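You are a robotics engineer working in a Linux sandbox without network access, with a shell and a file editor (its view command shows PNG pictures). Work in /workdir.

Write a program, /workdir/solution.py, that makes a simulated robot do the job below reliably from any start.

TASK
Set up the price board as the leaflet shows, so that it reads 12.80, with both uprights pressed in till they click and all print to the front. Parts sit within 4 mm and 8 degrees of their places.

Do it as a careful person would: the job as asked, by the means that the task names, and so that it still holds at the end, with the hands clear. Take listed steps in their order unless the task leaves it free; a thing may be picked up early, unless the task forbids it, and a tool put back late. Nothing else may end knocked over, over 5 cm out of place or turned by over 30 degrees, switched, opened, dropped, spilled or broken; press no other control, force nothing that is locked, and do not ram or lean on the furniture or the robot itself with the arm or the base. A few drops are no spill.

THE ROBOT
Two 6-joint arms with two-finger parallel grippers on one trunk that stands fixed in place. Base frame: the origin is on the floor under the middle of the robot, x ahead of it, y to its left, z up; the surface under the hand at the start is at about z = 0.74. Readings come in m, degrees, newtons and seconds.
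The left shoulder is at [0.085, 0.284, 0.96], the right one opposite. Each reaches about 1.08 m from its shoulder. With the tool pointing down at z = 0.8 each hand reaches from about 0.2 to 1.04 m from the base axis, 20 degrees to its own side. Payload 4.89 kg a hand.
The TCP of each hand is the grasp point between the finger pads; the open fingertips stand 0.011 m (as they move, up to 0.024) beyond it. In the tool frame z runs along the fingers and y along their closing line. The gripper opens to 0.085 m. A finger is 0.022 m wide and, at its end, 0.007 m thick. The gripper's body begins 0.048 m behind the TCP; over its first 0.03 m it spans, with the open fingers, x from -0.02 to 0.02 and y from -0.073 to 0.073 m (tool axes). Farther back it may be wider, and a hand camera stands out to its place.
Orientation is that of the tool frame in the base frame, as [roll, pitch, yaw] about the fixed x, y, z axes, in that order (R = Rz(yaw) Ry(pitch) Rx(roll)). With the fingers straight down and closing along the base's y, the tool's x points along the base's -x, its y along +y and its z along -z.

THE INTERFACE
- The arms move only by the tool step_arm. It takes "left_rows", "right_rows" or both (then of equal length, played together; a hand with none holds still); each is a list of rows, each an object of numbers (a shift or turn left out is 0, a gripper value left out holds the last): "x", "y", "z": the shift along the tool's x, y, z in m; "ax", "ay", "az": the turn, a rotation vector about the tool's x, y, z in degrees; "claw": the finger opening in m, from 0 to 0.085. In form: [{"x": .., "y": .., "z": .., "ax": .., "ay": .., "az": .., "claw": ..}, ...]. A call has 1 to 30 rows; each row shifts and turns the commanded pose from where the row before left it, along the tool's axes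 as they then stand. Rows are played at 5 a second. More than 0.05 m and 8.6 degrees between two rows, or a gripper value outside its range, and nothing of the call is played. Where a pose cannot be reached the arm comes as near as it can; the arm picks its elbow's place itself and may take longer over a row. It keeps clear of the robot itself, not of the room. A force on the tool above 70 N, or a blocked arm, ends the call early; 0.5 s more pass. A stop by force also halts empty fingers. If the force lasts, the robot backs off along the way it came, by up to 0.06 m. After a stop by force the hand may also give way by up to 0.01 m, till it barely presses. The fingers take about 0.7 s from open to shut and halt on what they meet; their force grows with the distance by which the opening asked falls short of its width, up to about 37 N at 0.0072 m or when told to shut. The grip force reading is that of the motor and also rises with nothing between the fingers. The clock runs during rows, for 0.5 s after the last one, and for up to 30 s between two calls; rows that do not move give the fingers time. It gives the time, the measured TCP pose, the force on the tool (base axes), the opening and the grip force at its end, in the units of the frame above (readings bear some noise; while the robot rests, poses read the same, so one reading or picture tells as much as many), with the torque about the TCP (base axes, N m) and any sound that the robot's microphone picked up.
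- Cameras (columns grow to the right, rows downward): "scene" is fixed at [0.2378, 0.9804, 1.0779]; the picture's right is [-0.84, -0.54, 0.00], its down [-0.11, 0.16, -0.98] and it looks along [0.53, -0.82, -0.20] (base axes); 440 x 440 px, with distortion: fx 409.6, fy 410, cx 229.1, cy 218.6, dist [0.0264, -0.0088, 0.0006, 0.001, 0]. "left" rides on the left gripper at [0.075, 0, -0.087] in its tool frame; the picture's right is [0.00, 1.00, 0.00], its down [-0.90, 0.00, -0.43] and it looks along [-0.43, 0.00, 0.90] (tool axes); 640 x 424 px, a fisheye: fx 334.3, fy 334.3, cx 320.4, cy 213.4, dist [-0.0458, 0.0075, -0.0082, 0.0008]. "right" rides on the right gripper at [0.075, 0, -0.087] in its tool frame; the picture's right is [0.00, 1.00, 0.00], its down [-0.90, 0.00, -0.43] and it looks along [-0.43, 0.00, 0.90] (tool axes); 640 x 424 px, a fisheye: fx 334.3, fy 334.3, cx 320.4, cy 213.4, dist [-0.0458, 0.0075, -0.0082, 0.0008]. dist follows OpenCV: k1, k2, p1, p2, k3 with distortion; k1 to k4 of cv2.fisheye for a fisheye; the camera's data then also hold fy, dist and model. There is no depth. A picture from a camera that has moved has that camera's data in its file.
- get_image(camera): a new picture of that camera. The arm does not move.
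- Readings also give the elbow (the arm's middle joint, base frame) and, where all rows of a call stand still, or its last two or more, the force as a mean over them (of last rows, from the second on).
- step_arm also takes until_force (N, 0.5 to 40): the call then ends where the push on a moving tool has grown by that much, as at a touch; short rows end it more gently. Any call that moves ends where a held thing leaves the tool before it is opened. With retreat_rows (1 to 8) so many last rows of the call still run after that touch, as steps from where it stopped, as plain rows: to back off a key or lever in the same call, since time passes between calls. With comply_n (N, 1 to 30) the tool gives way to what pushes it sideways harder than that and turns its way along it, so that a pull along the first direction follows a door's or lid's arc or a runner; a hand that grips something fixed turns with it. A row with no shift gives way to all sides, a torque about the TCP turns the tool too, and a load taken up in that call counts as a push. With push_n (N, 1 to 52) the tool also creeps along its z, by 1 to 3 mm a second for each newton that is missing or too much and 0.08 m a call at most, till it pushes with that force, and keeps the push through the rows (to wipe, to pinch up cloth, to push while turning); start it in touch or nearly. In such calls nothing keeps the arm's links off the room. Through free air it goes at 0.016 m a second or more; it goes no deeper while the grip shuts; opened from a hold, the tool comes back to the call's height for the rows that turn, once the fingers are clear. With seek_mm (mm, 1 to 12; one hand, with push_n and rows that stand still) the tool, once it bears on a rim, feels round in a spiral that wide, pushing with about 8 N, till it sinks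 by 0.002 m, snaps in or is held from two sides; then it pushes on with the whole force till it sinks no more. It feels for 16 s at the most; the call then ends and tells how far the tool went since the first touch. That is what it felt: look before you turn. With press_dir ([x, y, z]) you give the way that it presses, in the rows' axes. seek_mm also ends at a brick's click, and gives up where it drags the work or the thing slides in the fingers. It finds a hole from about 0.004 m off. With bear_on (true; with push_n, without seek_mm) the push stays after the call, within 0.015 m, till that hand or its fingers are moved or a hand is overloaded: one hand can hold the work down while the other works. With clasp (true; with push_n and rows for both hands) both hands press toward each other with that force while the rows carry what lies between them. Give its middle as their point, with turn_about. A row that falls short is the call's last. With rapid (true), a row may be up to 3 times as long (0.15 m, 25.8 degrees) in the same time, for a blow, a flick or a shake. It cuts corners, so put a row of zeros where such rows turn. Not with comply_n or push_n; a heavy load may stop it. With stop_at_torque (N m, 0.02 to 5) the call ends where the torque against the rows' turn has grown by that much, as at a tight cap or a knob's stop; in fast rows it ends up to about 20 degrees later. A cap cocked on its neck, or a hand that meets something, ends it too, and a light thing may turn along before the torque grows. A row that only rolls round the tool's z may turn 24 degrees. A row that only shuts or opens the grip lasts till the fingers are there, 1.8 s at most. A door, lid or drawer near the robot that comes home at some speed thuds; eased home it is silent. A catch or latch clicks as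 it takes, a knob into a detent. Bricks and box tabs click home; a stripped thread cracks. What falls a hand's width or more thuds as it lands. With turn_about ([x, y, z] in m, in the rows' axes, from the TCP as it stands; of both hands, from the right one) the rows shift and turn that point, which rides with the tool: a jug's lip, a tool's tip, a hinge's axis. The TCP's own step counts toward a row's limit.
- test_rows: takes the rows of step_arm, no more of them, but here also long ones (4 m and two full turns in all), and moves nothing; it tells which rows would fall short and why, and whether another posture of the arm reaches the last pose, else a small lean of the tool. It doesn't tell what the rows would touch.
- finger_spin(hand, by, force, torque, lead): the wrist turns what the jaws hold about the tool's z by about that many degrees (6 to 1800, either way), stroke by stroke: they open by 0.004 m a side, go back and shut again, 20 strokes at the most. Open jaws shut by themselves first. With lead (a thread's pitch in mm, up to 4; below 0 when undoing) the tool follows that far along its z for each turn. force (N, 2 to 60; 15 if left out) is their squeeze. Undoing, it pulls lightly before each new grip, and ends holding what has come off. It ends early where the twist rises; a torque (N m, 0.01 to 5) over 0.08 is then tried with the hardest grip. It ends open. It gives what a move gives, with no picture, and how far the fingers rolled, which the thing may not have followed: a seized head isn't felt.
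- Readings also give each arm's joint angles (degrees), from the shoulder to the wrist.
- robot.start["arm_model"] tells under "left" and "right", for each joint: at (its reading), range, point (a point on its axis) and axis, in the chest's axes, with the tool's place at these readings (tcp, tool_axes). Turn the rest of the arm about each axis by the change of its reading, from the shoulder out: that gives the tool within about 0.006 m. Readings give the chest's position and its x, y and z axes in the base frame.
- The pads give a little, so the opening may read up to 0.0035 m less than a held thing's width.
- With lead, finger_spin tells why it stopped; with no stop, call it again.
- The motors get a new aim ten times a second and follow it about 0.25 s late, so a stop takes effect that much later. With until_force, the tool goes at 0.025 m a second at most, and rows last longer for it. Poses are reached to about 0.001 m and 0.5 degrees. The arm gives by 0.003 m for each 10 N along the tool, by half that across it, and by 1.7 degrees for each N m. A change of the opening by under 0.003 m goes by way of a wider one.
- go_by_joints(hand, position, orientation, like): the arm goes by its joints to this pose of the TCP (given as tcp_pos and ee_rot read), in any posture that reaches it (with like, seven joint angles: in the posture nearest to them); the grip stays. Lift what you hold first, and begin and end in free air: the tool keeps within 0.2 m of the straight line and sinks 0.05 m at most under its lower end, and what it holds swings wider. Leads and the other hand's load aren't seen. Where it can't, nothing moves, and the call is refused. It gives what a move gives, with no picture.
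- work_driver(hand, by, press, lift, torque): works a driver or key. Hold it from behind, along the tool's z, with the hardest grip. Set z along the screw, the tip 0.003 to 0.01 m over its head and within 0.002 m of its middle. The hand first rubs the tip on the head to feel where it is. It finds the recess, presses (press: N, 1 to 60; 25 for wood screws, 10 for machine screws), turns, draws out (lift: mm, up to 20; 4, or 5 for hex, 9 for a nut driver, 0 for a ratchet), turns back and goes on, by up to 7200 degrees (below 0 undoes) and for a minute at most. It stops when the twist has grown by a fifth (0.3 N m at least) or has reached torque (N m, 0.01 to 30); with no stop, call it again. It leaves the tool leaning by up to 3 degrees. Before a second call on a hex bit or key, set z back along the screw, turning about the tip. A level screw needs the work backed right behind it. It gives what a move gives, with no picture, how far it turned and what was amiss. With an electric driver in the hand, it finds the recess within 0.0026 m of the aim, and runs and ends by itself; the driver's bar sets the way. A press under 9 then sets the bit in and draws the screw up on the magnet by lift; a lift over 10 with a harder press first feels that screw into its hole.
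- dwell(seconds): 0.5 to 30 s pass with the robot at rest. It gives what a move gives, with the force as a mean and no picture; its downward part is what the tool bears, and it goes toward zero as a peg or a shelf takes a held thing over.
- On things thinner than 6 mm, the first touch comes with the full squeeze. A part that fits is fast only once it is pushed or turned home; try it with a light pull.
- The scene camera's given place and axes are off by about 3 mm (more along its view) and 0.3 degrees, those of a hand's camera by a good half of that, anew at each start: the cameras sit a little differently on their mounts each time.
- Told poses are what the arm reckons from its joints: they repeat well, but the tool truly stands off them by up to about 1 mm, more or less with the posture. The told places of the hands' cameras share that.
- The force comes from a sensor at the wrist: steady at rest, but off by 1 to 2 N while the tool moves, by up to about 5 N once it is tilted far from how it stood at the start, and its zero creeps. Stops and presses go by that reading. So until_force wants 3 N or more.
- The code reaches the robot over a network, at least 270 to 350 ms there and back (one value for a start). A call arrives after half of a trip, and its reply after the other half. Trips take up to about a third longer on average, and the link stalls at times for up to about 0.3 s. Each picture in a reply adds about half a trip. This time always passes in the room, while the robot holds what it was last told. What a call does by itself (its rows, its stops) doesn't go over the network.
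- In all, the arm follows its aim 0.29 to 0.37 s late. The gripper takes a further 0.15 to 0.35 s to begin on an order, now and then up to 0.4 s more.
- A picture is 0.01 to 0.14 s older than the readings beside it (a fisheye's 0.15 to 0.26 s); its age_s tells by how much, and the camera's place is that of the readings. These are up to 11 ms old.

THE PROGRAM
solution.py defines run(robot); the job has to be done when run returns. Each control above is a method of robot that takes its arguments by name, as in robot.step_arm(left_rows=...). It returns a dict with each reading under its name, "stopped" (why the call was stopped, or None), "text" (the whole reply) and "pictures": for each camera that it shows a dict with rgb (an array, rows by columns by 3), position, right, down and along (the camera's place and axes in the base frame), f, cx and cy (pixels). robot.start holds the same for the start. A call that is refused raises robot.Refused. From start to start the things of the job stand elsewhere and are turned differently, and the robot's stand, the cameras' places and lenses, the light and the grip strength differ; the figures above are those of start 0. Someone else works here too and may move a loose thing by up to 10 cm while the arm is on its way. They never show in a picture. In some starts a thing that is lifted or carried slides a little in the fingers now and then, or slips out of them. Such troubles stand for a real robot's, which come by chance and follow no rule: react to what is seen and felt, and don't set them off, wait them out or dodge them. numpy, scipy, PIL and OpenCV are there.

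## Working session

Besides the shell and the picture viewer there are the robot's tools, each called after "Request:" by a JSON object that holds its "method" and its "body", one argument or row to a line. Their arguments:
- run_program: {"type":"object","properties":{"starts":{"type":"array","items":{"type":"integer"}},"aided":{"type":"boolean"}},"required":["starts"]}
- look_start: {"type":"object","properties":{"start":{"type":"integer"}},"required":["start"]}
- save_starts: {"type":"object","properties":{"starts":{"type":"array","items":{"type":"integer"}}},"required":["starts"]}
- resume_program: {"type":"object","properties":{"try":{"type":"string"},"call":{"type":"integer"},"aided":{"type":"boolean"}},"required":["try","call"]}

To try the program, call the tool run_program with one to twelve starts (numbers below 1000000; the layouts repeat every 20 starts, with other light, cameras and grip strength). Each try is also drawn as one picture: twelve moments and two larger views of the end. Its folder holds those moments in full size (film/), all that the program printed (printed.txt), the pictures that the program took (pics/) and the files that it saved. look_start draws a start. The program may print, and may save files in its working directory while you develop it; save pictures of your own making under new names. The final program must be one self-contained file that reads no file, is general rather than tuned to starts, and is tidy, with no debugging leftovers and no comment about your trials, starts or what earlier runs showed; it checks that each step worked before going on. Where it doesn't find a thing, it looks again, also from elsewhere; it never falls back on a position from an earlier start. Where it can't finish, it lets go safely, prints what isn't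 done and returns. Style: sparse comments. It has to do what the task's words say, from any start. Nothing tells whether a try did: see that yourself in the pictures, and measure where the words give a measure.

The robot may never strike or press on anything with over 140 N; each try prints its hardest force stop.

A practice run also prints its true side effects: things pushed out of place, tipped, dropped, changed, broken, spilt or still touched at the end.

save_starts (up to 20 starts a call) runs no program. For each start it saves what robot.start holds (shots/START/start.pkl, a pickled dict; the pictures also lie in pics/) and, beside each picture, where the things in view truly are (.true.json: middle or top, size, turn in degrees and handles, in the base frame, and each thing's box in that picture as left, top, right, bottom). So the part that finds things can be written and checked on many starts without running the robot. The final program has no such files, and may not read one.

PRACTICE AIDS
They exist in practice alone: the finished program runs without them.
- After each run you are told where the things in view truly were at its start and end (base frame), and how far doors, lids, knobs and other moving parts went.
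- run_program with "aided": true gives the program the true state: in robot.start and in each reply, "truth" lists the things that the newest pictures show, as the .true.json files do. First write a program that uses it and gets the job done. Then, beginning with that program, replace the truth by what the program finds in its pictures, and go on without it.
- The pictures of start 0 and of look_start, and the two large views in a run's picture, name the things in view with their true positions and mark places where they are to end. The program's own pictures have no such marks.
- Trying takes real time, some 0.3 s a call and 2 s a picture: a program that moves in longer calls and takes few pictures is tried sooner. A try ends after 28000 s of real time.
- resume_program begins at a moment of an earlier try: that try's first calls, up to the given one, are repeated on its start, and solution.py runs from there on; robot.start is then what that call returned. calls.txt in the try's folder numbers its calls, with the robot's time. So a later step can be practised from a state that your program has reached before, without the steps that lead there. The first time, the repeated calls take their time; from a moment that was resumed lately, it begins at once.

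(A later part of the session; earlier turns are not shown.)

```bash
cd /workdir && cat src/h_find.py src/i_hold.py
```

```text
# ---------------------------------------------------------------- finding a part that has fallen

class Finder:
    """Takes pictures of the table before a part is lifted, and finds the part by what has changed in them."""

    def __init__(self, table):
        self.table, self.rig = table, table.rig
        self.before, self.vacated, self.slotted = [], None, True

    def tour(self):
        views, middle = [], self.table.middle()
        for eye, aim, yaw in (((0.1, 0.38), (0.1, 0.1), -90), ((-0.22, 0.18), (0.08, 0.14), 0)):
            self.table.arrange({hand: self.rig.viewpoint(hand, middle + (eye[0], eye[1] * hand.side, 0.44),
                                                         middle + (aim[0], aim[1] * hand.side, 0), yaw * hand.side)
                                for hand in self.rig.hands})
            views += [self.rig.look(hand) for hand in self.rig.hands]
        return views

    def refresh(self, views):
        """Brings the places of the large things up to date. Gives those that were not made out."""
        table = self.table
        return [thing for thing in (table.base, table.figure_rack, table.frame_rack, table.rail)
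                if not (thing.carrier or thing.lost or thing.fallen)
                and not (table.confirm(thing, views) or table.find(thing, views, thing.pose[:3, 3]))]

    def remember(self, part):
        self.before = self.tour()
        for thing in self.refresh(self.before):
            self.table.locate(thing, self.rig.left if thing is self.table.figure_rack else self.rig.right)
        self.vacated, self.slotted = (part.pose, part.shape), part.carrier is not None

    def close_views(self, pose, shape):
        """Three pictures of the shape at this pose, from near and from different sides."""
        table, views, sides = self.table, [], []
        target, points = apply(pose, shape.middle), apply(pose, shape.skin[::len(shape.skin) // 30]) + 0.004 * UP
        hands = sorted(self.rig.hands, key=lambda hand: hand.side * (table.middle()[1] - target[1]))
        stances = lattice((0.22, 0.3, 0.37), hands, (55, 75)) + lattice((0.25, 0.35, 0.45), hands, (40, 27))
        bearings = (0, -80, 80, -40, 40, -60, 60, -125, 125)
        for least, (distance, hand, rise), bearing in lattice((0.7, 0.35), stances, bearings):
            bearing *= hand.side
            side = turn(y=rise, z=bearing)[:3, 0]
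            eye = target - distance * side
            hidden = [solid.hides(apply(inv(T), eye), apply(inv(T), points)) for T, solid in table.solids()]
            if np.any(hidden, axis=0).mean() > 1 - least or any(side @ other > 0.93 for other in sides):
                continue
            goals = [self.rig.viewpoint(hand, eye, target, yaw) for yaw in (np.clip(bearing, -90, 90), 0)]
            if any(table.room(hand, goal, arms=False) > 0.012 and table.visit(hand, goal) for goal in goals):
                views.append(self.rig.look(hand))
                sides.append(side)
                if len(views) == 3:
                    break
        return views

    def rough_poses(self, part, views, likely):
        """The region score, and groups of poses near which the part may be, the most telling first."""
        table, shape, rng = self.table, part.shape, self.table.rng
        probes = [Probe(view, table.solids()) for view in views]
        changes = [change_map(probe, before, table.z, self.vacated) for probe, before in zip(probes, self.before)]
        region, above = region_scorer(probes, changes, shape), support_scorer([], shape, table.z)
        groups = [np.array(poses) for poses in (likely[:1], likely[1:]) if poses]
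        for _ in range(3):
            rest = region_scorer(probes, changes, shape)
            starts = fallen_poses(probes, changes, shape, table.z, table.holds, rng)
            if len(starts):
                poses = climb(lambda P: rest(P) + 0.002 * above(P), starts, 8, shape.middle, 60)[1]
                spots = carry(poses, shape.middle[None])[:, 0]
                groups.append(poses[np.linalg.norm(spots - spots[0], axis=1) < 0.05])
                changes = [change - np.maximum(change, 0) * covered(probe.view, poses[0], shape)
                           for probe, change in zip(probes, changes)]
        edges, found = edge_scorer(probes, shape), []
        for group in groups:
            starts = np.vstack([group, scatter(np.repeat(group, 600 // len(group), axis=0), 3, shape.middle, rng)])
            scores, poses = climb(lambda P: edges(P) + 10 * region(P) + 0.3 * above(P).clip(-1, 0),
                                  starts, 2.5, shape.middle, 15, 8)
            if table.holds(apply(poses[0], shape.middle)):
                found.append((scores[0], np.vstack([poses, group])))
        return region, [group for _, group in sorted(found, key=lambda item: -item[0])]

    def pin_down(self, part, views, region, poses, likely):
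        """The body that best suits the near pictures, starting from these poses. At a likely pose a slot holds it."""
        table, shape, likely = self.table, part.shape, np.array(likely)
        near = [solid for solid in table.solids() if gap(poses[0], shape, *solid) < FAR]
        probes = [Probe(view, table.solids()) for view in views]
        looks, outline = part_scorer(probes, part, poses[0]), edge_scorer(probes, shape, 3)
        support = support_scorer(near, shape, table.z)

        def score(P):
            off = carry(P, shape.middle[None]) - carry(likely, shape.middle[None])[:, 0]
            slotted = (np.linalg.norm(off * (1, 1, 0.35), axis=-1) < 0.004).any(1)
            return looks(P) + 10 * region(P) + 1.5 * support(P) * ~slotted

        swings = 0.06 / np.hypot(np.roll(shape.size, 1), np.roll(shape.size, 2)) / DEG
        wide = scatter(np.repeat(poses[:1], 6000, axis=0), (8, 8, 8, *swings), shape.middle, table.rng)
        wide = climb(lambda P: outline(P) + 10 * region(P), wide, 6, shape.middle, 150)[1]
        close = scatter(np.repeat(poses, 1500 // len(poses), axis=0), 4, shape.middle, table.rng)
        likely_near = [pose for pose in likely if gap(poses[0], shape, pose, shape) < 0.01]
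        rivals = [climb(score, np.array([*poses, *likely_near, *wide[:20], *close]), 2.5, shape.middle, 40, 12)[1][0]]
        for pose in rolled(rivals[0], shape) if shape in MARKS else ():
            starts = scatter(np.tile(pose, (700, 1, 1)), (4, 4, 4, 2, 2, 2), shape.middle, table.rng)
            rivals.append(climb(score, starts, 2, shape.middle, 9, 8)[1][0])
        bodies = [Body(shape, pose, (2,) * 6, shift(*shape.middle), reach=4) for pose in rivals]
        results = [(body, table.measure(views, {part: body})) for body in bodies]
        return max(results, key=lambda result: result[0].seen * result[0].match)

    def seek(self, part, likely=()):
        """Finds the part. Near its slot, or near one of the likely poses, it is taken to be turned as there."""
        table, shape = self.table, part.shape
        likely = [self.vacated[0], *likely]
        table.doubts = [(pose, shape) for pose in likely]
        views = self.tour()
        self.refresh(views)
        region, groups = self.rough_poses(part, views, likely)
        results = []
        for group in groups:
            table.doubts = [(pose, shape) for pose in likely + [group[0]]]
            views = self.close_views(group[0], shape)
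            if len(views) > 1:
                results.append(self.pin_down(part, views, region, group, likely))
                if results[-1][0].match > 0.75 and results[-1][0].seen > 30:
                    break
        body, views = max(results, key=lambda result: result[0].match * min(result[0].seen, 30), default=(None, None))
        if not body or body.match < 0.6 or body.seen < 20:
            raise Trouble(f'the {part.name} fell and was not found again')
        part.pose, part.lost, part.fallen, table.doubts = body.pose, False, True, []
        part.sightings = [(view, body.pose) for view in views]
        for pose, way in lattice(likely if self.slotted else likely[1:], turnings(shape)):
            if np.all(np.less(apart(body.pose @ way, pose), (0.035, 12))):
                part.pose, part.sightings = body.pose @ way, None


# ---------------------------------------------------------------- taking parts up and passing them between the hands

STANDOFF = 65
HANDOVER_COST = 4
PUSH_GAP = 0.007


@dataclasses.dataclass
class Grip:
    """The tool's pose in a part's frame. `feels`: the fingertips end at the far face and feel for what is under it."""
    pose: np.ndarray
    width: float
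    cost: float
    feels: bool


def leaning(grip, angle):
    """The grip for a plate that lies on a slope: one finger at its low edge, the other down past its high edge."""
    tip = shift(0, -np.sign(angle) * grip.width / 2, tip_depth(grip.width))
    return dataclasses.replace(grip, pose=grip.pose @ tip @ turn(x=angle) @ inv(tip), cost=grip.cost + abs(angle) / 4)


@functools.lru_cache(None)
def grips(shape):
    """All the ways to pinch one of the shape's boxes."""
    found, axes = [], np.eye(3)
    pad = np.array(lattice(np.linspace(-10, 10, 11), np.linspace(-35, -1, 18))) * MM
    tilts = (0, -15, 15, -30, 30, -48, 48)
    for box, (a, u, v), side, tilt in lattice(shape.boxes, itertools.permutations(range(3)), (1, -1), tilts):
        size, middle = box[1] - box[0], box.mean(0)
        if size[a] > 0.076 or shape is STAR and 0.03 < size[a] < 0.06:
            continue
        along = side * axes[v] * np.cos(tilt * DEG) + axes[u] * np.sin(tilt * DEG)
        frame = np.c_[np.cross(axes[a], along), axes[a], along]
        points, corner = pad @ frame[:, ::2].T, 0.011 * abs(np.sin(tilt * DEG))
        depths = {0.031 + corner / 2, 0.024, 0.018, 0.011, min(size[v] - 0.5 * MM, 0.018)}
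        for depth, offset in lattice(sorted(depths), np.array((0, -12, 12, -24, 24, -45, 45, -80, 80)) * MM):
            tip = side * axes[v] * (depth - corner - size[v] / 2)
            inside = np.abs(tip + points)[:, v] < size[v] / 2
            if abs(offset) > max(size[u] / 2 - 0.006, 0) or not inside.any():
                continue
            tip[u] = offset - points[inside, u].mean()
            touch = np.all(np.abs(tip + points) <= size / 2, axis=1)
            pose = shift(*middle + tip - along * tip_depth(size[a]))
            pose[:3, :3] = frame
            if touch.any() and points[touch].dot(along).max() > -0.02 \
                    and gripper_shape(size[a] + 0.006).nearest(apply(inv(pose), shape.skin)) > 0.002:
                lever = np.linalg.norm(middle + tip + points[touch].mean(0) - shape.middle)
                cost = size[a] / 0.03 + lever / 0.025 + (lever / 0.07) ** 2
                cost = cost + 3 * (1 - np.sqrt(touch.mean())) + abs(tilt) / 90
                found += [Grip(pose @ turn(z=flip), size[a], cost, abs(depth - size[v]) < 0.002) for flip in (0, 180)]
    if shape is STAR:
        spins = [at(z=56) @ turn(y=angle) @ at(z=-56) for angle in (-44, -22, 22, 44)]
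        found += [dataclasses.replace(grip, pose=spin @ grip.pose) for grip in found for spin in spins
                  if grip.width > 0.06 and abs(grip.pose[1, 2]) > 0.6]
    return found + [leaning(grip, angle) for grip in found for angle in (-16, -8, 8, 16)
                    if grip.feels and grip.width > 0.03 and abs(grip.pose[1, 2]) > 0.99]


def strain(hand, tools):
    """How awkward these poses of the tool are for this arm: least when it points down, its camera outward or back."""
    x, z = tools[..., :3, 0], tools[..., :3, 2]
    return 3 * (1 + z[..., 2]) + 2 * np.maximum(hand.side * z[..., 1], 0) + 2 * np.maximum(-z[..., 0], 0) \
        + 0.8 * np.abs(z[..., 1]) + 0.3 * (1 + x[..., 0]) ** 2 - 0.1 * hand.side * x[..., 1]


def compatible(first, second):
    """Whether two hands can hold a part with these grips, and come and go."""
    shapes = [gripper_shape(min(grip.width + 0.014, OPEN)) for grip in (first, second)]
    return all(gap(first.pose @ at(z=-a), shapes[0], second.pose @ at(z=-b), shapes[1]) > 0.003
               for a, b in ((0, 0), (0, 20), (20, 0), (0, 45), (45, 0)))


class Handler:
    def __init__(self, table, finder):
        self.table, self.rig, self.finder = table, table.rig, finder

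    def holder(self, part):
        return part.carrier if part.carrier in self.rig.hands else None

    def hold_on(self, part):
        return Grip(inv(part.offset), part.carrier.holds, 0, False)

    def after_slip(self, part):
        """The part's place is unknown, and the hands go up."""
        part.lose()
        for hand in self.rig.hands:
            hand.holds = 0.0
        self.rig.move({hand: [at(z=50) @ hand.aim] for hand in self.rig.hands})

    def opening(self, hand, part, grip, pose):
        """The finger opening with which the hand can get to this grip and lift the part; None if it can't."""
        tool = pose @ grip.pose @ at(z=-1.5 * grip.feels)
        path = [tool, tool @ at(z=-STANDOFF), tool, at(z=45) @ tool]
        for width in np.minimum(grip.width + np.array((0.022, 0.012, 0.007)), OPEN):
            if self.table.passable(hand, path, 0.0015, width=width, but=[part], arms=False):
                return width
        return None

    def likely_grips(self, part, pose):
        """The (hand, grip) pairs that are in reach and seem free if the part lies at this pose."""
        table, options = self.table, np.array(grips(part.shape))
        tools = pose @ np.array([grip.pose for grip in options])
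        reached = np.array([hand.reaches(tools) & (tools[:, 2, 2] < -0.3) for hand in self.rig.hands])
        solids = [solid for solid in table.solids(but=[part]) if gap(pose, part.shape, *solid) < FAR]
        for width in {grip.width for grip in options}:
            some = reached.any(0) & [grip.width == width for grip in options]
            corners = np.vstack([lattice(*box.T) for box in gripper_shape(min(width + 0.007, OPEN)).boxes])
            points = carry(tools[some] @ at(z=-1.5), corners)
            rooms = [points[..., 2] - table.z] + [shape.distance(apply(inv(T), points)) for T, shape in solids]
            reached[:, some] &= np.min(rooms, axis=(0, 2)) > 0.001
        return [(hand, grip) for hand, good in zip(self.rig.hands, reached) for grip in options[good]]

    def choices(self, part, merit):
        """(hand, grip, opening) to take the part with, best first. `merit` gives a grip's (cost, check) in use."""
        options = []
        for hand, grip in self.likely_grips(part, part.pose):
            tool = part.pose @ grip.pose
            cost = grip.cost + strain(hand, tool) + 4 * max(hand.side * (self.table.middle()[1] - tool[1, 3]), 0)
            cost += sum(3 * np.all(np.less(apart(tool, miss), (0.03, 20))) for miss in part.misses)
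            extra, check = merit(hand, grip)
            options.append((cost + HANDOVER_COST, hand, grip, None))
            if extra < HANDOVER_COST:
                options.append((cost + extra, hand, grip, check))
        for _, hand, grip, check in sorted(options, key=lambda option: option[0]):
            opening = self.opening(hand, part, grip, part.pose)
            if opening and (check is None or check()):
                yield hand, grip, opening

    def slides(self, part):
        """Clear shifts of a lying part: first the short ones after which it can be gripped, then the longest."""
        table, shape, options = self.table, part.shape, []
        solids, middle = table.obstacles(but=[part]), apply(part.pose, shape.middle)

        def clear(move):
            way = move / np.linalg.norm(move)
            poses = (shift(*move + (play * np.cross(UP, way) + 1.5 * UP) * MM) @ part.pose for play in (0, -2, 2))
            return table.holds(middle + move + 0.1 * way) \
                and any(all(gap(pose, shape, *solid) > 0 for solid in solids) for pose in poses)

        for bearing in yaw_of(part.pose @ turn(y=90 * (abs(part.pose[2, 0]) > 0.7))) + np.arange(0, 360, 90):
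            moves = list(itertools.takewhile(clear, np.outer(np.arange(0.015, 0.17, 0.015), turn(z=bearing)[:3, 0])))
            for move in moves[::-3]:
                pose, length = shift(*move) @ part.pose, np.linalg.norm(move)
                likely = self.likely_grips(part, pose)
                tried = [likely[i] for i in table.rng.permutation(len(likely))[:8]]
                free = sum(bool(self.opening(hand, part, grip, pose)) for hand, grip in tried)
                worth = np.log(1 + min(free * len(likely) / len(tried), 40)) + 3 - 8 * length if free else 8 * length
                x, y, _ = end = middle + move
                worth -= 40 * max(x - 0.9, 0) + 4 * abs(y - table.middle()[1])
                visits = sorted(max(3 - 20 * np.linalg.norm(end - spot), 0) for spot in part.pushed_from)
                worth -= sum(visits[:-1] if free else visits)
                options.append((worth + 0.3 * table.rng.random(), move))
        return [move for _, move in sorted(options, key=lambda option: -option[0])]

    def pushes(self, part, move):
        """(hand, tool pose) pairs that put the shut fingertips just behind the part, the least leaning first."""
        way, skin = move / np.linalg.norm(move), apply(part.pose, part.shape.skin)
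        rear = skin[skin @ way < (skin @ way).min() + 0.002]
        spot = rear.mean(0) + 0.002 * UP - PUSH_GAP * way
        hands = sorted(self.rig.hands, key=lambda hand: hand.side * (self.table.middle()[1] - spot[1]))
        fingers = np.array(lattice((-0.011, 0.011), (-0.007, 0.007), tip_depth(0) - np.arange(0, 0.03, 0.003)))
        leans = lattice([0], [0], (90, -90, 0, 180)) + list(self.table.rng.uniform(-1, 1, (1200, 3)) * (55, 58, 180))
        for (aside, ahead, roll), hand in lattice(sorted(leans, key=lambda lean: np.hypot(*lean[:2])), hands):
            tool = turn(aside, ahead, np.arctan2(way[1], way[0]) / DEG) @ DOWN @ turn(z=roll)
            points = apply(tool, fingers)
            tip = points[points[:, 2] < points[:, 2].min() + 0.5 * MM].mean(0)
            level = points[points[:, 2] - tip[2] < np.ptp(rear[:, 2]) + MM]
            yield hand, shift(*spot - tip - way * ((level - tip) @ way).max()) @ tool

    def nudge(self, part):
        """Pushes a lying part by its edge to where it can be gripped."""
        table, rig = self.table, self.rig
        for move, hand, tool in ((move, *push) for move in self.slides(part)[:8] for push in self.pushes(part, move)):
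            run_up = PUSH_GAP * move / np.linalg.norm(move)
            path = [at(z=40) @ tool, tool, shift(*move + run_up) @ tool, shift(*move) @ at(z=40) @ tool]
            if table.passable(hand, path, 0.0015, width=0.0, but=[part], arms=False):
                hand.claw = 0.0
                if table.visit(hand, path[0]):
                    break
        else:
            raise Trouble(f'the {part.name} lies where it cannot be gripped')
        part.pushed_from.append(apply(part.pose, part.shape.middle))
        if rig.go(hand, at(z=-10) @ tool, step=0.004, until_force=6):
            rig.go(hand, at(z=0.7) @ hand.aim, settle=1)
        end = shift(*move + run_up) @ hand.aim
        for _ in range(3):
            if not rig.go(hand, end, step=0.005, until_force=3.5):
                break
        rig.go(hand, shift(*-run_up) @ at(z=3) @ hand.aim, shift(*-run_up) @ at(z=45) @ hand.aim)
        part.lose()

    def close_on(self, hand, part, grip):
        """From the standoff: goes in and grips. Backs off again and tells False if that fails."""
        rig, opening = self.rig, hand.claw
        tool = part.pose @ grip.pose
        rig.go(hand, tool @ at(z=5 - STANDOFF) @ hand.lag(), settle=1)
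        growth = (tip_depth(grip.width + 0.006) - tip_depth(opening)) / MM
        goal = tool @ at(z=(growth + 5.5) * grip.feels)
        touched = rig.go(hand, goal @ hand.lag(), step=0.005, until_force=7)
        if not touched or (inv(tool) @ hand.pose)[2, 3] > -0.004:
            if grip.feels or touched:
                rig.go(hand, hand.aim @ at(z=-growth - 0.2), settle=1)
            rig.grip(hand, 0.0)
            if abs(hand.width - grip.width) < max(0.0025, 0.1 * grip.width) and hand.width > 0.0015:
                return True
            rig.grip(hand, opening)
        rig.go(hand, hand.aim @ at(z=-STANDOFF), step=0.02)
        return False

    def take(self, part, merit, prepare=None):
        """One try at taking the part from where it stands or lies. Tells whether there is a way to get at it."""
        table, rig = self.table, self.rig
        planned, source = part.pose, part.carrier or part
        for hand, grip, opening in itertools.islice(self.choices(part, merit), 6):
            if part.fallen or not (prepare and prepare(hand, grip)):
                table.park(rig.other(hand))
            hand.claw = opening
            if table.visit(hand, planned @ grip.pose @ at(z=-STANDOFF)):
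                break
        else:
            return False
        if not table.confirm(source, [rig.look(hand)]) and not part.fallen:
            table.locate(source, hand)
        if apart(planned, part.pose)[0] > 0.008:
            return True
        if apart(hand.aim, part.pose @ grip.pose)[0] > 0.08:
            table.travel(hand, part.pose @ grip.pose @ at(z=-STANDOFF), opening)
        if self.close_on(hand, part, grip):
            part.carrier, part.offset, hand.holds = hand, inv(grip.pose), hand.width
            for _ in range(4):
                if rig.go(hand, at(z=42) @ hand.aim, step=0.012) or table.room(hand, hand.aim, arms=False) > 0.004:
                    break
        else:
            part.misses.append(part.pose @ grip.pose)
            part.lose()
        return True

    def release(self, part, carrier):
        hand = part.carrier
        part.pass_to(carrier)
        claw, hand.holds = min(hand.holds + 0.014, OPEN), 0.0
        self.rig.grip(hand, claw)
        self.rig.go(hand, hand.aim @ at(z=-STANDOFF), step=0.015)

    def lay(self, part, pose):
        """Lowers the held part at this pose till it touches, and lets go."""
        hand = part.carrier
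        self.table.travel(hand, at(z=50) @ pose @ inv(part.offset))
        self.rig.go(hand, at(z=-60) @ hand.aim, step=0.005, until_force=6)
        self.release(part, None)

    def measure_part(self, part, views, poses=(), others=(), trust=1.1):
        """Fits the part from these poses, or as held and perhaps slid, with the other things' bodies.
        Stores the poses and gives the views if it was made out."""
        play, pivot, results = (2,) * 6, np.eye(4), []
        if self.holder(part):
            play, pivot = (3, 1, 3, 0.7, 3, 0.7), inv(part.offset)
            probes = [Probe(view, self.table.solids(but=[part])) for view in views]
            poses = [part.pose, slide_search(probes, part)]
        for pose in poses:
            bodies = {thing: copy.copy(body) for thing, body in dict(others).items()}
            bodies[part] = Body(part.shape, pose, play, pivot, reach=6)
            fitted = self.table.measure(views, bodies)
            results.append((part.credit(bodies[part], fitted) * (1 if results else trust), bodies, fitted))
        credit, bodies, fitted = max(results, key=lambda result: result[0])
        if not credit or any(body.match < 0.42 for body in bodies.values()):
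            return None
        for thing, body in bodies.items():
            thing.pose = body.pose
        return fitted

    def meet(self, part, visits):
        """Holds the part out and brings the other hand near it. A visit is (cost, pose in the part's frame, opening).
        Returns the index of the one that was made."""
        table, rig, giver = self.table, self.rig, part.carrier
        taker, held = rig.other(giver), inv(part.offset)
        costs, poses, openings = map(np.array, zip(*visits))
        index = table.rng.integers(len(visits), size=100000)
        spots = table.rng.uniform((-0.1, -0.25, 0.12), (0.22, 0.25, 0.45), (len(index), 3))
        places = random_turns(len(index), table.rng)
        places[:, :3, 3] = table.middle() + spots
        places = places @ shift(*-part.shape.middle)
        gives, takes = places @ held, places @ poses[index]
        costs = costs[index] + strain(giver, gives) + strain(taker, takes) + np.abs(spots - (0.14, 0, 0)) @ (4, 3, 6)
        order = np.argsort(np.where(giver.reaches(gives) & taker.reaches(takes), costs, np.inf))
        table.park(taker)
        for k in order[:600]:
            if table.passable(giver, [gives[k], gives[k] @ at(z=-STANDOFF)], 0.03):
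                with giver.supposing(gives[k]):
                    path, taker.claw = [takes[k], takes[k] @ at(z=-STANDOFF)], openings[index[k]]
                    free = table.passable(taker, path, 0.002, width=taker.claw, but=[part])
                    way = free and table.route(taker, path[1])
                if way and table.drive(giver, table.route(giver, gives[k])) and table.drive(taker, way):
                    return index[k]
                table.park(taker)
        raise Trouble(f'the hands cannot meet with the {part.name}')

    def sight_held(self, part):
        """Measures the part that is held out, with both cameras."""
        views = self.measure_part(part, [self.rig.look(hand) for hand in self.rig.hands])
        if views and part.sightings is not None:
            part.sightings += [(view, part.pose) for view in views]

    def recognise(self, part):
        """Settles which way a part is turned if its sightings tell. Else gives the turnings to be looked at."""
        if part.sightings is None:
            return []
        ways = turnings(part.shape)
        scores = [[likeness(mark, view, pose @ way) for mark in part.marks for view, pose in part.sightings[-8:]]
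                  for way in ways]
        best = np.array([max((s for s in row if s is not None), default=-1) for row in scores])
        if best.max() > max(0.62 - 0.01 * len(part.sightings), np.sort(best)[-2] + 0.15):
            part.offset, part.sightings = part.offset @ ways[best.argmax()], None
            return []
        known = np.array([sum(s is not None for s in row) for row in scores]) - 5 * np.maximum(best, 0)
        return [way for way, share in zip(ways, known) if share < known.min() + 0.5 or share == 0]

    def inspect(self, part):
        """Shows the held part to the other hand's camera till it is known which way it is turned."""
        table, viewer, held = self.table, self.rig.other(part.carrier), self.hold_on(part)
        for lap in range(5):
            ways = self.recognise(part)
            if not ways:
                return
            visits = []
            for way, mark, lean, bearing in lattice(ways, part.marks, (20, 45), np.arange(0, 360, 45) + 20 * lap):
                points, normal = apply(way, mark.points[::7]), way[:3, :3] @ mark.normal
                facing = Rotation.align_vectors([-normal], [UP])[0].as_rotvec()
                frame = twist(np.r_[points.mean(0), facing])
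                camera = frame @ turn(z=bearing) @ turn(x=lean) @ shift(z=-0.15)
                eye = apply(inv(held.pose), camera[:3, 3])
                hidden = gripper_shape(held.width).hides(eye, apply(inv(held.pose), points))
                if hidden.mean() < 0.35:
                    visits += [(lean / 30 + 4 * hidden.mean() + 2 * table.rng.random() * bool(lap),
                                camera @ turn(z=roll) @ inv(viewer.mount), OPEN) for roll in (0, 90, 180, 270)]
            self.meet(part, visits)
            self.sight_held(part)
        if self.recognise(part):
            raise Trouble(f'it cannot be seen which way the {part.name} is turned')

    def hand_over(self, part, merit):
        """Passes the part to the other hand: into a grip that serves, else into one from which that can be had."""
        rig, giver, held = self.rig, part.carrier, self.hold_on(part)
        taker = rig.other(giver)

        def serving(hand):
            options = sorted(((*merit(hand, grip), grip) for grip in grips(part.shape)), key=lambda o: o[0] + o[2].cost)
            return ((cost + grip.cost, grip) for cost, check, grip in options if cost < HANDOVER_COST and check())

        offers = list(itertools.islice(((cost, grip) for cost, grip in serving(taker) if compatible(held, grip)), 16))
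        if not offers:
            goals = [grip for _, grip in itertools.islice(serving(giver), 8)]
            offers = ((grip.cost, grip) for grip in sorted(grips(part.shape), key=lambda grip: grip.cost)
                      if compatible(held, grip) and any(compatible(grip, goal) for goal in goals))
            offers = list(itertools.islice(offers, 30))
        grip = offers[self.meet(part, [(cost, grip.pose, min(grip.width + 0.016, OPEN)) for cost, grip in offers])][1]
        planned = part.pose
        self.sight_held(part)
        if apart(planned, part.pose)[0] > 0.003 and not compatible(self.hold_on(part), grip):
            return
        if self.close_on(taker, part, grip):
            claw, giver.holds = min(giver.holds + 0.012, OPEN), 0.0
            part.carrier, part.offset, taker.holds = taker, inv(grip.pose), taker.width
            rig.grip(giver, claw)
            rig.go(giver, giver.aim @ at(z=-STANDOFF), step=0.015)
```

```bash
cd /workdir && cat src/j_fit.py src/k_run.py
```

```text
# ---------------------------------------------------------------- fitting the parts

PRICE = '1280'
SEAT = 16
UPRIGHT_TOP = SEAT + 200
HOVER = 12


@dataclasses.dataclass
class Fitting:
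    """Where a part goes (mm, in the base's frame), and from where that is watched: (bearing, rise, distance)."""
    part: Thing
    seat: tuple
    mouth: float
    eyes: list
    leeway: float = 6
    clicks: bool = False
    clicked: bool = False
    stuck: bool = False
    hand: Hand = None

    @property
    def depth(self):
        return self.mouth - self.seat[2]

    def high(self, grip):
        """The height over the seat at which the part is clear of it, however far it has slid in this grip."""
        return self.depth + 15 + max(sag(grip.pose, np.eye(4), self.part.shape) / MM, 30)


class Fitter:
    def __init__(self, table):
        self.table, self.rig = table, table.rig
        self.finder = Finder(table)
        self.handler = Handler(table, self.finder)

    def learn_prints(self, rack, hand):
        """Notes the print of the plates in a rack."""
        table = self.table
        for bearing, aim in lattice((0, 15, -15), (-0.02, 0.12)):
            view = table.overlook(hand, apply(rack.pose, (0, aim, 0.04)), (bearing,), 0.2)
            if view is None:
                continue
            if not table.confirm(rack, [view]):
                table.locate(rack, hand)
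            for part in [part for part in table.on(rack) if not part.marks]:
                width, thickness, height = part.shape.size / MM
                low = 30 if part is table.star else 16 * (rack is table.figure_rack)
                points = face_points((0, -thickness / 2, (low + height) / 2), (width - 6, 0, height - low - 6))
                points = points[part.shape.distance(points) < MM]
                seen = view.clear(apply(part.pose, points), table.solids(but=[part]))
                if seen.mean() > 0.8:
                    points = points[seen]
                    part.marks = [Mark(points, np.array([0, -1, 0]), shades(view, apply(part.pose, points)))]
            if all(part.marks for part in table.on(rack)):
                return
        raise Trouble(f'the {rack.name} could not be seen from near')

    def read_tiles(self):
        """The tiles by their figures."""
        tiles = self.table.tiles
        lines = [np.vstack([np.linspace(a, b, 30) for stroke in strokes for a, b in zip(stroke, stroke[1:])])
                 for strokes in STROKES.values()]
        marks = [tile.marks[0] for tile in tiles]
        inks = [[np.exp(-cdist(mark.points[:, ::2] / MM, line).min(1) ** 2 / 12) for mark in marks] for line in lines]
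        scores = np.array([[np.corrcoef(ink, -mark.shades[:, 1])[0, 1] for ink, mark in zip(row, marks)]
                           for row in inks])
        order = linear_sum_assignment(-scores)[1]
        if scores[range(len(lines)), order].min() < 0.5:
            raise Trouble('the figures could not be read')
        for figure, i in zip(STROKES, order):
            tiles[i].name = f'tile {figure}'
        return {figure: tiles[i] for figure, i in zip(STROKES, order)}

    def fittings(self):
        """The leaflet's steps, in their order."""
        table, tiles = self.table, self.read_tiles()
        low, side = [(25, 25, 230), (40, 30, 230), (10, 20, 250)], [(75, 25, 265), (90, 28, 280), (60, 25, 300)]
        front, near = [(12, 15, 270), (25, 20, 270), (0, 25, 270)], [(20, 22, 230), (35, 25, 230), (5, 25, 250)]
        row = zip([tiles[figure] for figure in PRICE] + [table.unit], SLOTS)
        return [Fitting(tile, (x, STRIP_Y, SEAT), STRIP_TOP, low) for tile, x in row][::-1] \
            + [Fitting(upright, (x, SOCKET_Y, SEAT), SOCKET_TOP, side, clicks=True)
               for upright, x in zip(table.uprights, (SOCKET_X, -SOCKET_X))] \
            + [Fitting(part, (0, SOCKET_Y, z), UPRIGHT_TOP, front)
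               for part, z in ((table.name_panel, 84), (table.offer_panel, 158), (table.rail, UPRIGHT_TOP - 16))] \
            + [Fitting(table.star, (0, SOCKET_Y, UPRIGHT_TOP - 10), UPRIGHT_TOP + 6, near, leeway=10)]

    def seat(self, job):
        return self.table.base.pose @ at(*job.seat)

    def twin(self, job, hand, grip):
        """The part's turn about its height, if it has no front, that makes this grip easiest at the seat."""
        ways = [turn()] + [turn(z=180)] * (job.part.shape in MARKS)
        return min(ways, key=lambda way: strain(hand, self.seat(job) @ way @ grip.pose))

    def merit(self, job, hand, grip, need=0.002):
        """The cost of fitting the part with this grip, and a function that checks that it can be done."""
        if job.part.sightings is not None or grip.width > 2 * job.part.shape.size.min():
            return np.inf, None
        tool = self.seat(job) @ self.twin(job, hand, grip) @ grip.pose
        path = [tool, tool @ at(z=-STANDOFF), tool, at(z=job.high(grip)) @ tool]
        options = dict(width=grip.width + 0.014, but=[job.part], arms=False)
        return strain(hand, tool), lambda: self.table.passable(hand, path, need, **options)

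    def serves(self, job, hand, grip):
        cost, check = self.merit(job, hand, grip, -0.001)
        return cost < HANDOVER_COST + 1 and check()

    def eye_pose(self, hand, target, bearing, rise, distance):
        """The tool pose for a look at the target from the board's front, this far round to the hand's own side."""
        bearing = yaw_of(self.table.base.pose) - FACING - bearing * hand.side
        eye = target + turn(y=rise, z=bearing)[:3, :3] @ (-distance * MM, 0, 0)
        return self.rig.viewpoint(hand, eye, target + 0.03 * UP, bearing)

    def watch(self, job, hand, grip=None, choice=0):
        """Brings the other hand's camera to where it sees the part go in, out of the way of a hand with this grip."""
        table, observer = self.table, self.rig.other(hand)
        target = apply(table.base.pose, np.multiply((*job.seat[:2], job.mouth), MM))
        tools = [self.seat(job) @ at(z=z) @ self.twin(job, hand, grip) @ grip.pose
                 for z in ((job.depth + HOVER, job.high(grip), 0) if grip else ())]
        eyes = job.eyes[choice % len(job.eyes):] + job.eyes[:choice % len(job.eyes)]
        for eye in eyes + lattice((50, 75, 100, 0), (25, 40), (280, 340)):
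            goal = self.eye_pose(observer, target, *eye)
            sightline = np.array([(goal @ observer.mount)[:3, 3], target])
            clear = observer.reaches(goal) and not any(
                gripper_shape(grip.width).hides(*np.split(apply(inv(tool), sightline), 2))[0] for tool in tools[:1])
            for tool in tools:
                with hand.supposing(tool):
                    clear = clear and table.room(observer, goal, OPEN) > 0.012
            if clear and apart(goal, observer.aim)[0] < 0.01:
                return True
            observer.claw = OPEN
            if clear and table.visit(observer, goal):
                return True
        return False

    def prepare(self, job, hand, grip):
        return self.serves(job, hand, grip) and self.watch(job, hand, grip)

    def sight(self, job, trust=1.1):
        """Measures the part and what it goes into with both cameras. Tells whether all of them were made out."""
        others = {self.table.base: self.table.steady_base()}
        views = [self.rig.look(hand) for hand in self.rig.hands]
        return bool(self.handler.measure_part(job.part, views, [job.part.pose, self.seat(job)], others, trust))

    def offset(self, job):
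        """The part's bottom corners from the seat's: the greatest way aside, and the heights of its two ends, in mm."""
        half = job.part.shape.size[0] / 2
        ends = np.array([(-half, 0, 0), (half, 0, 0)])
        off = (apply(inv(self.seat(job)) @ job.part.pose, ends) - ends) / MM
        return np.linalg.norm(off[:, :2], axis=1).max(), off[:, 2]

    def engaged(self, job, slack=1.0):
        aside, heights = self.offset(job)
        return aside < job.leeway * slack and heights.max() < job.depth - 4 \
            and apart(self.seat(job), job.part.pose)[1] < 1.8 * job.leeway * slack

    def bring(self, job, height, force):
        """Moves the held part to this height over its seat. Tells whether something stopped it."""
        hand = job.part.carrier
        goal = self.seat(job) @ at(z=height) @ inv(job.part.offset) @ hand.lag()
        return self.rig.go(hand, goal, step=0.005, spin=2, until_force=force)

    def line_up(self, job, attempt):
        """Carries the held part to just over its seat. Tells whether it is seen there."""
        table, rig, handler, part = self.table, self.rig, self.handler, job.part
        hand = part.carrier
        part.offset = part.offset @ self.twin(job, hand, handler.hold_on(part))
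        grip = handler.hold_on(part)
        if not self.watch(job, hand, grip, attempt):
            table.park(rig.other(hand))
        table.travel(hand, self.seat(job) @ at(z=job.high(grip)) @ grip.pose)
        if not self.watch(job, hand, grip, attempt):
            raise Trouble('its place cannot be watched')
        if not self.sight(job):
            handler.sight_held(part)
            if not table.confirm(table.base, [rig.look(rig.other(hand))]):
                table.locate(table.base, rig.other(hand))
            return False
        for _ in range(3 * self.serves(job, hand, handler.hold_on(part))):
            if self.bring(job, job.depth + HOVER, 8):
                rig.go(hand, at(z=20) @ hand.aim)
            if not self.sight(job):
                return False
            aside, heights = self.offset(job)
            if aside < 2 and np.abs(heights - job.depth - HOVER).max() < 4:
                return True
        return False

    def insert(self, job):
        """Lets the part in from just over its seat, and lets go. It stays in the hand if it doesn't enter."""
        rig, hand = self.rig, job.part.carrier
        rig.clicked = False
        stopped = self.bring(job, job.depth + 4, 8)
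        for depth in (11, 32)[:1 + (job.depth > 50)]:
            stopped = stopped or self.bring(job, job.depth - depth, 10)
            if not (self.sight(job, 1.4) and self.engaged(job) or rig.clicked):
                rig.go(hand, at(z=depth + 25) @ hand.aim, step=0.01)
                return
        if stopped:
            rig.go(hand, at(z=-self.offset(job)[1].max() - 5) @ hand.aim, step=0.003, until_force=12)
        else:
            self.bring(job, -5, 10)
        if job.clicks and not rig.clicked:
            rig.go(hand, at(z=-12) @ hand.aim, step=0.003, until_force=20)
        job.clicked, job.stuck, job.hand = job.clicks and rig.clicked, False, hand
        rig.go(hand, at(z=max(hand.force[2], 0) * 0.3) @ hand.aim, settle=1)
        self.handler.release(job.part, self.table.base)

    def press(self, job, hand):
        """Presses on the part's top with the shut fingers, at its higher end."""
        table, rig, part = self.table, self.rig, job.part
        heights = self.offset(job)[1]
        x = np.clip((heights[1] - heights[0]) * 30, -70, 70) * (part.shape.size[0] > 0.2)
        top = apply(part.pose, (x * MM, 0, part.shape.bounds[1, 2]))
        tools = [shift(*top) @ turn(z=yaw_of(table.base.pose) + yaw) @ DOWN @ shift(z=-tip_depth(0))
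                 for yaw in (0, 180, 90, -90)]
        table.park(rig.other(hand))
        for tool in sorted(tools, key=lambda tool: apart(tool, hand.aim)[1]):
            if table.passable(hand, [at(z=z) @ tool for z in (-heights.max(), 30)], 0.001, width=0.0, but=[part]):
                table.travel(hand, at(z=30) @ tool, 0.0)
                rig.clicked = False
                rig.go(hand, at(z=-heights.max() - 12) @ tool, step=0.003, until_force=25 if job.clicks else 14)
                job.clicked |= job.clicks and rig.clicked
                rig.go(hand, at(z=50) @ tool)
                rig.grip(hand, 0.02)
                return

    def finish(self, job):
        """Looks at the part that was let go, and presses it home if need be. Tells whether it sits."""
        part, hand = job.part, job.hand or self.rig.right
        part.pass_to(self.table.base)
        for presses in range(4):
            seen = not presses and self.sight(job)
            seen = seen or any(self.watch(job, hand, None, k) and self.sight(job) for k in range(2))
            if not seen or not self.engaged(job):
                job.stuck = part.fallen
                part.lose()
                return False
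            height = self.offset(job)[1].max()
            if job.clicked or height < (3.5 if presses else 2.8) and (presses or not job.clicks):
                return True
            if presses < 3:
                self.press(job, hand)
        job.stuck = True
        return False

    def join(self, job):
        """An upright or the rail sits without play, and helps from now on to measure the board."""
        if job.part.shape in (UPRIGHT, RAIL):
            job.part.pose = self.seat(job)
            self.table.frame.append(job.part)

    def fit_part(self, job):
        handler, part = self.handler, job.part
        merit, problems, attempts = functools.partial(self.merit, job), ['it did not go in'], itertools.count()
        self.finder.remember(part)
        for _ in range(50):
            hand = handler.holder(part)
            try:
                if part.lost:
                    self.finder.seek(part, [self.seat(job) @ at(z=z) for z in np.arange(0, job.depth, 15)])
                    handler.recognise(part)
                elif not hand and part.sightings is None and self.engaged(job, 2) and not job.stuck:
                    if self.finish(job):
                        return self.join(job)
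                elif not hand:
                    if not handler.take(part, merit, functools.partial(self.prepare, job)):
                        self.make_room(part)
                elif part.sightings is not None:
                    handler.inspect(part)
                elif not self.serves(job, hand, handler.hold_on(part)):
                    handler.hand_over(part, merit)
                else:
                    attempt = next(attempts)
                    if self.line_up(job, attempt):
                        self.insert(job)
                    if part.fallen and handler.holder(part) and attempt % 3 == 2:
                        part.sightings = []
            except Dropped:
                handler.after_slip(part)
            except Trouble as trouble:
                problems.append(trouble)
                if len(problems) > 5:
                    break
                if part.fallen and not handler.holder(part):
                    part.lose()
        raise Trouble(f'the {part.name} is not fitted: {problems[-1]}')

    def make_room(self, part):
        """For a part that the fingers can't get at: takes the loose rail away from it, or else pushes it aside."""
        table, rail = self.table, self.table.rail
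        if part is not rail and rail.carrier is None and gap(part.pose, part.shape, rail.pose, RAIL) < 0.025:
            for lane in RAIL_LANES:
                home = table.frame_rack.pose @ at(0, lane, RACK_TOP)
                if gap(part.pose, part.shape, home, RAIL) > 0.025:
                    self.clear_rail(lane)
                    return self.finder.remember(part)
        if not (part.fallen or part is rail):
            raise Trouble(f'the {part.name} stands where it cannot be gripped')
        self.handler.nudge(part)

    def clear_rail(self, lane=RAIL_LANES[0]):
        """Lays the top rail on the frame rack, out of the way."""
        table, handler, rail = self.table, self.handler, self.table.rail
        home = table.frame_rack.pose @ at(0, lane, RACK_TOP) @ shift(*RAIL.middle)

        def place():
            swing = turn(z=wrap(yaw_of(home) - yaw_of(rail.pose), 180))
            return shift(*home[:3, 3]) @ swing @ shift(*-apply(rail.pose, RAIL.middle)) @ rail.pose

        def merit(hand, grip):
            path = [at(z=z) @ place() @ grip.pose for z in (3, 50)]
            return 0, lambda: table.passable(hand, path, 0.001, width=0.04, but=[rail], arms=False)

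        self.finder.remember(rail)
        for _ in range(12):
            try:
                if rail.lost:
                    self.finder.seek(rail)
                elif not handler.holder(rail):
                    if not handler.take(rail, merit):
                        handler.nudge(rail)
                else:
                    handler.lay(rail, place())
                    return self.finder.seek(rail) if rail.fallen else table.locate(rail, self.rig.right)
            except Dropped:
                handler.after_slip(rail)
            except Trouble:
                if handler.holder(rail):
                    self.put_down(rail)
        raise Trouble('the top rail could not be moved out of the way')

    def misplaced(self, jobs):
        """Looks at the whole board from the front. Gives the parts that are not seen in their places."""
        table, rig = self.table, self.rig
        target = apply(table.base.pose, (0, 0, 0.14))
        for hand in rig.hands:
            table.park(hand)
        for hand in rig.hands:
            goals = (self.eye_pose(hand, target, *eye) for eye in lattice((30, 45, 60), (20, 35), (360, 300)))
            hand.claw = OPEN
            any(table.drive(hand, table.route(hand, goal)) for goal in goals)
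        plates = [job.part for job in jobs if job.part.prints()]
        bodies = {part: Body(part.shape, part.pose, (1.5,) * 6, reach=4) for part in plates}
        board = bodies[table.base] = table.steady_base()
        views = table.measure([rig.look(hand) for hand in rig.hands], bodies)
        table.base.pose = board.pose

        def sits(job):
            if job.part in table.frame:
                return board.match > 0.42
            job.part.pose = pose = bodies[job.part].pose
            shown = max(likeness(mark, view, pose) or 0 for mark in job.part.prints() for view in views)
            return shown > 0.4 and self.engaged(job) and self.offset(job)[1].max() < 4

        return [job.part for job in jobs if not sits(job)]

    def put_down(self, part):
        """Lays the held part on the table near the board."""
        table = self.table
        for x, yaw in lattice((0.18, 0.12, 0.24, -0.12), (0, 90, -90, 180)):
            pose = shift(*table.middle() + (x, 0, 0)) @ turn(z=yaw) @ DOWN @ part.offset
            try:
                return self.handler.lay(part, shift(z=table.z - apply(pose, part.shape.skin)[:, 2].min()) @ pose)
            except Dropped:
                return self.handler.after_slip(part)
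            except Trouble:
                continue
        hand = part.carrier
        self.rig.go(hand, shift(z=table.z - hand.aim[2, 3]) @ hand.aim, step=0.005, until_force=6)
        self.handler.release(part, None)

    def let_go(self):
        """Puts down whatever is still held, and takes the hands away."""
        for hand in self.rig.hands:
            for part in self.table.on(hand):
                self.put_down(part)
        self.table.arrange({hand: self.table.parking(hand) for hand in self.rig.hands})


# ---------------------------------------------------------------- the job

def place_base(table, fitter):
    mover = BaseMover(table)
    for _ in range(14):
        if mover.in_place():
            return
        if mover.rail_in_the_way():
            fitter.clear_rail()
        else:
            mover.step()
    raise Trouble('the base could not be turned to the front')


def run(robot):
    table = Table(Rig(robot))
    fitter = Fitter(table)
    undone = ['all parts']
    try:
        table.survey()
        place_base(table, fitter)
        fitter.learn_prints(table.figure_rack, table.rig.left)
        fitter.learn_prints(table.frame_rack, table.rig.right)
        jobs = fitter.fittings()
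        for i, job in enumerate(jobs):
            undone = [job.part.name for job in jobs[i:]]
            fitter.fit_part(job)
        undone = []
        undone = [part.name for part in fitter.misplaced(jobs)]
    except Exception as trouble:
        print('Stopped:', trouble)
    if table.edge is not None:
        try:
            fitter.let_go()
        except Exception as trouble:
            print('The hands are not clear:', trouble)
    print('Not in place: ' + ', '.join(undone) if undone else 'The price board is set up.')
```

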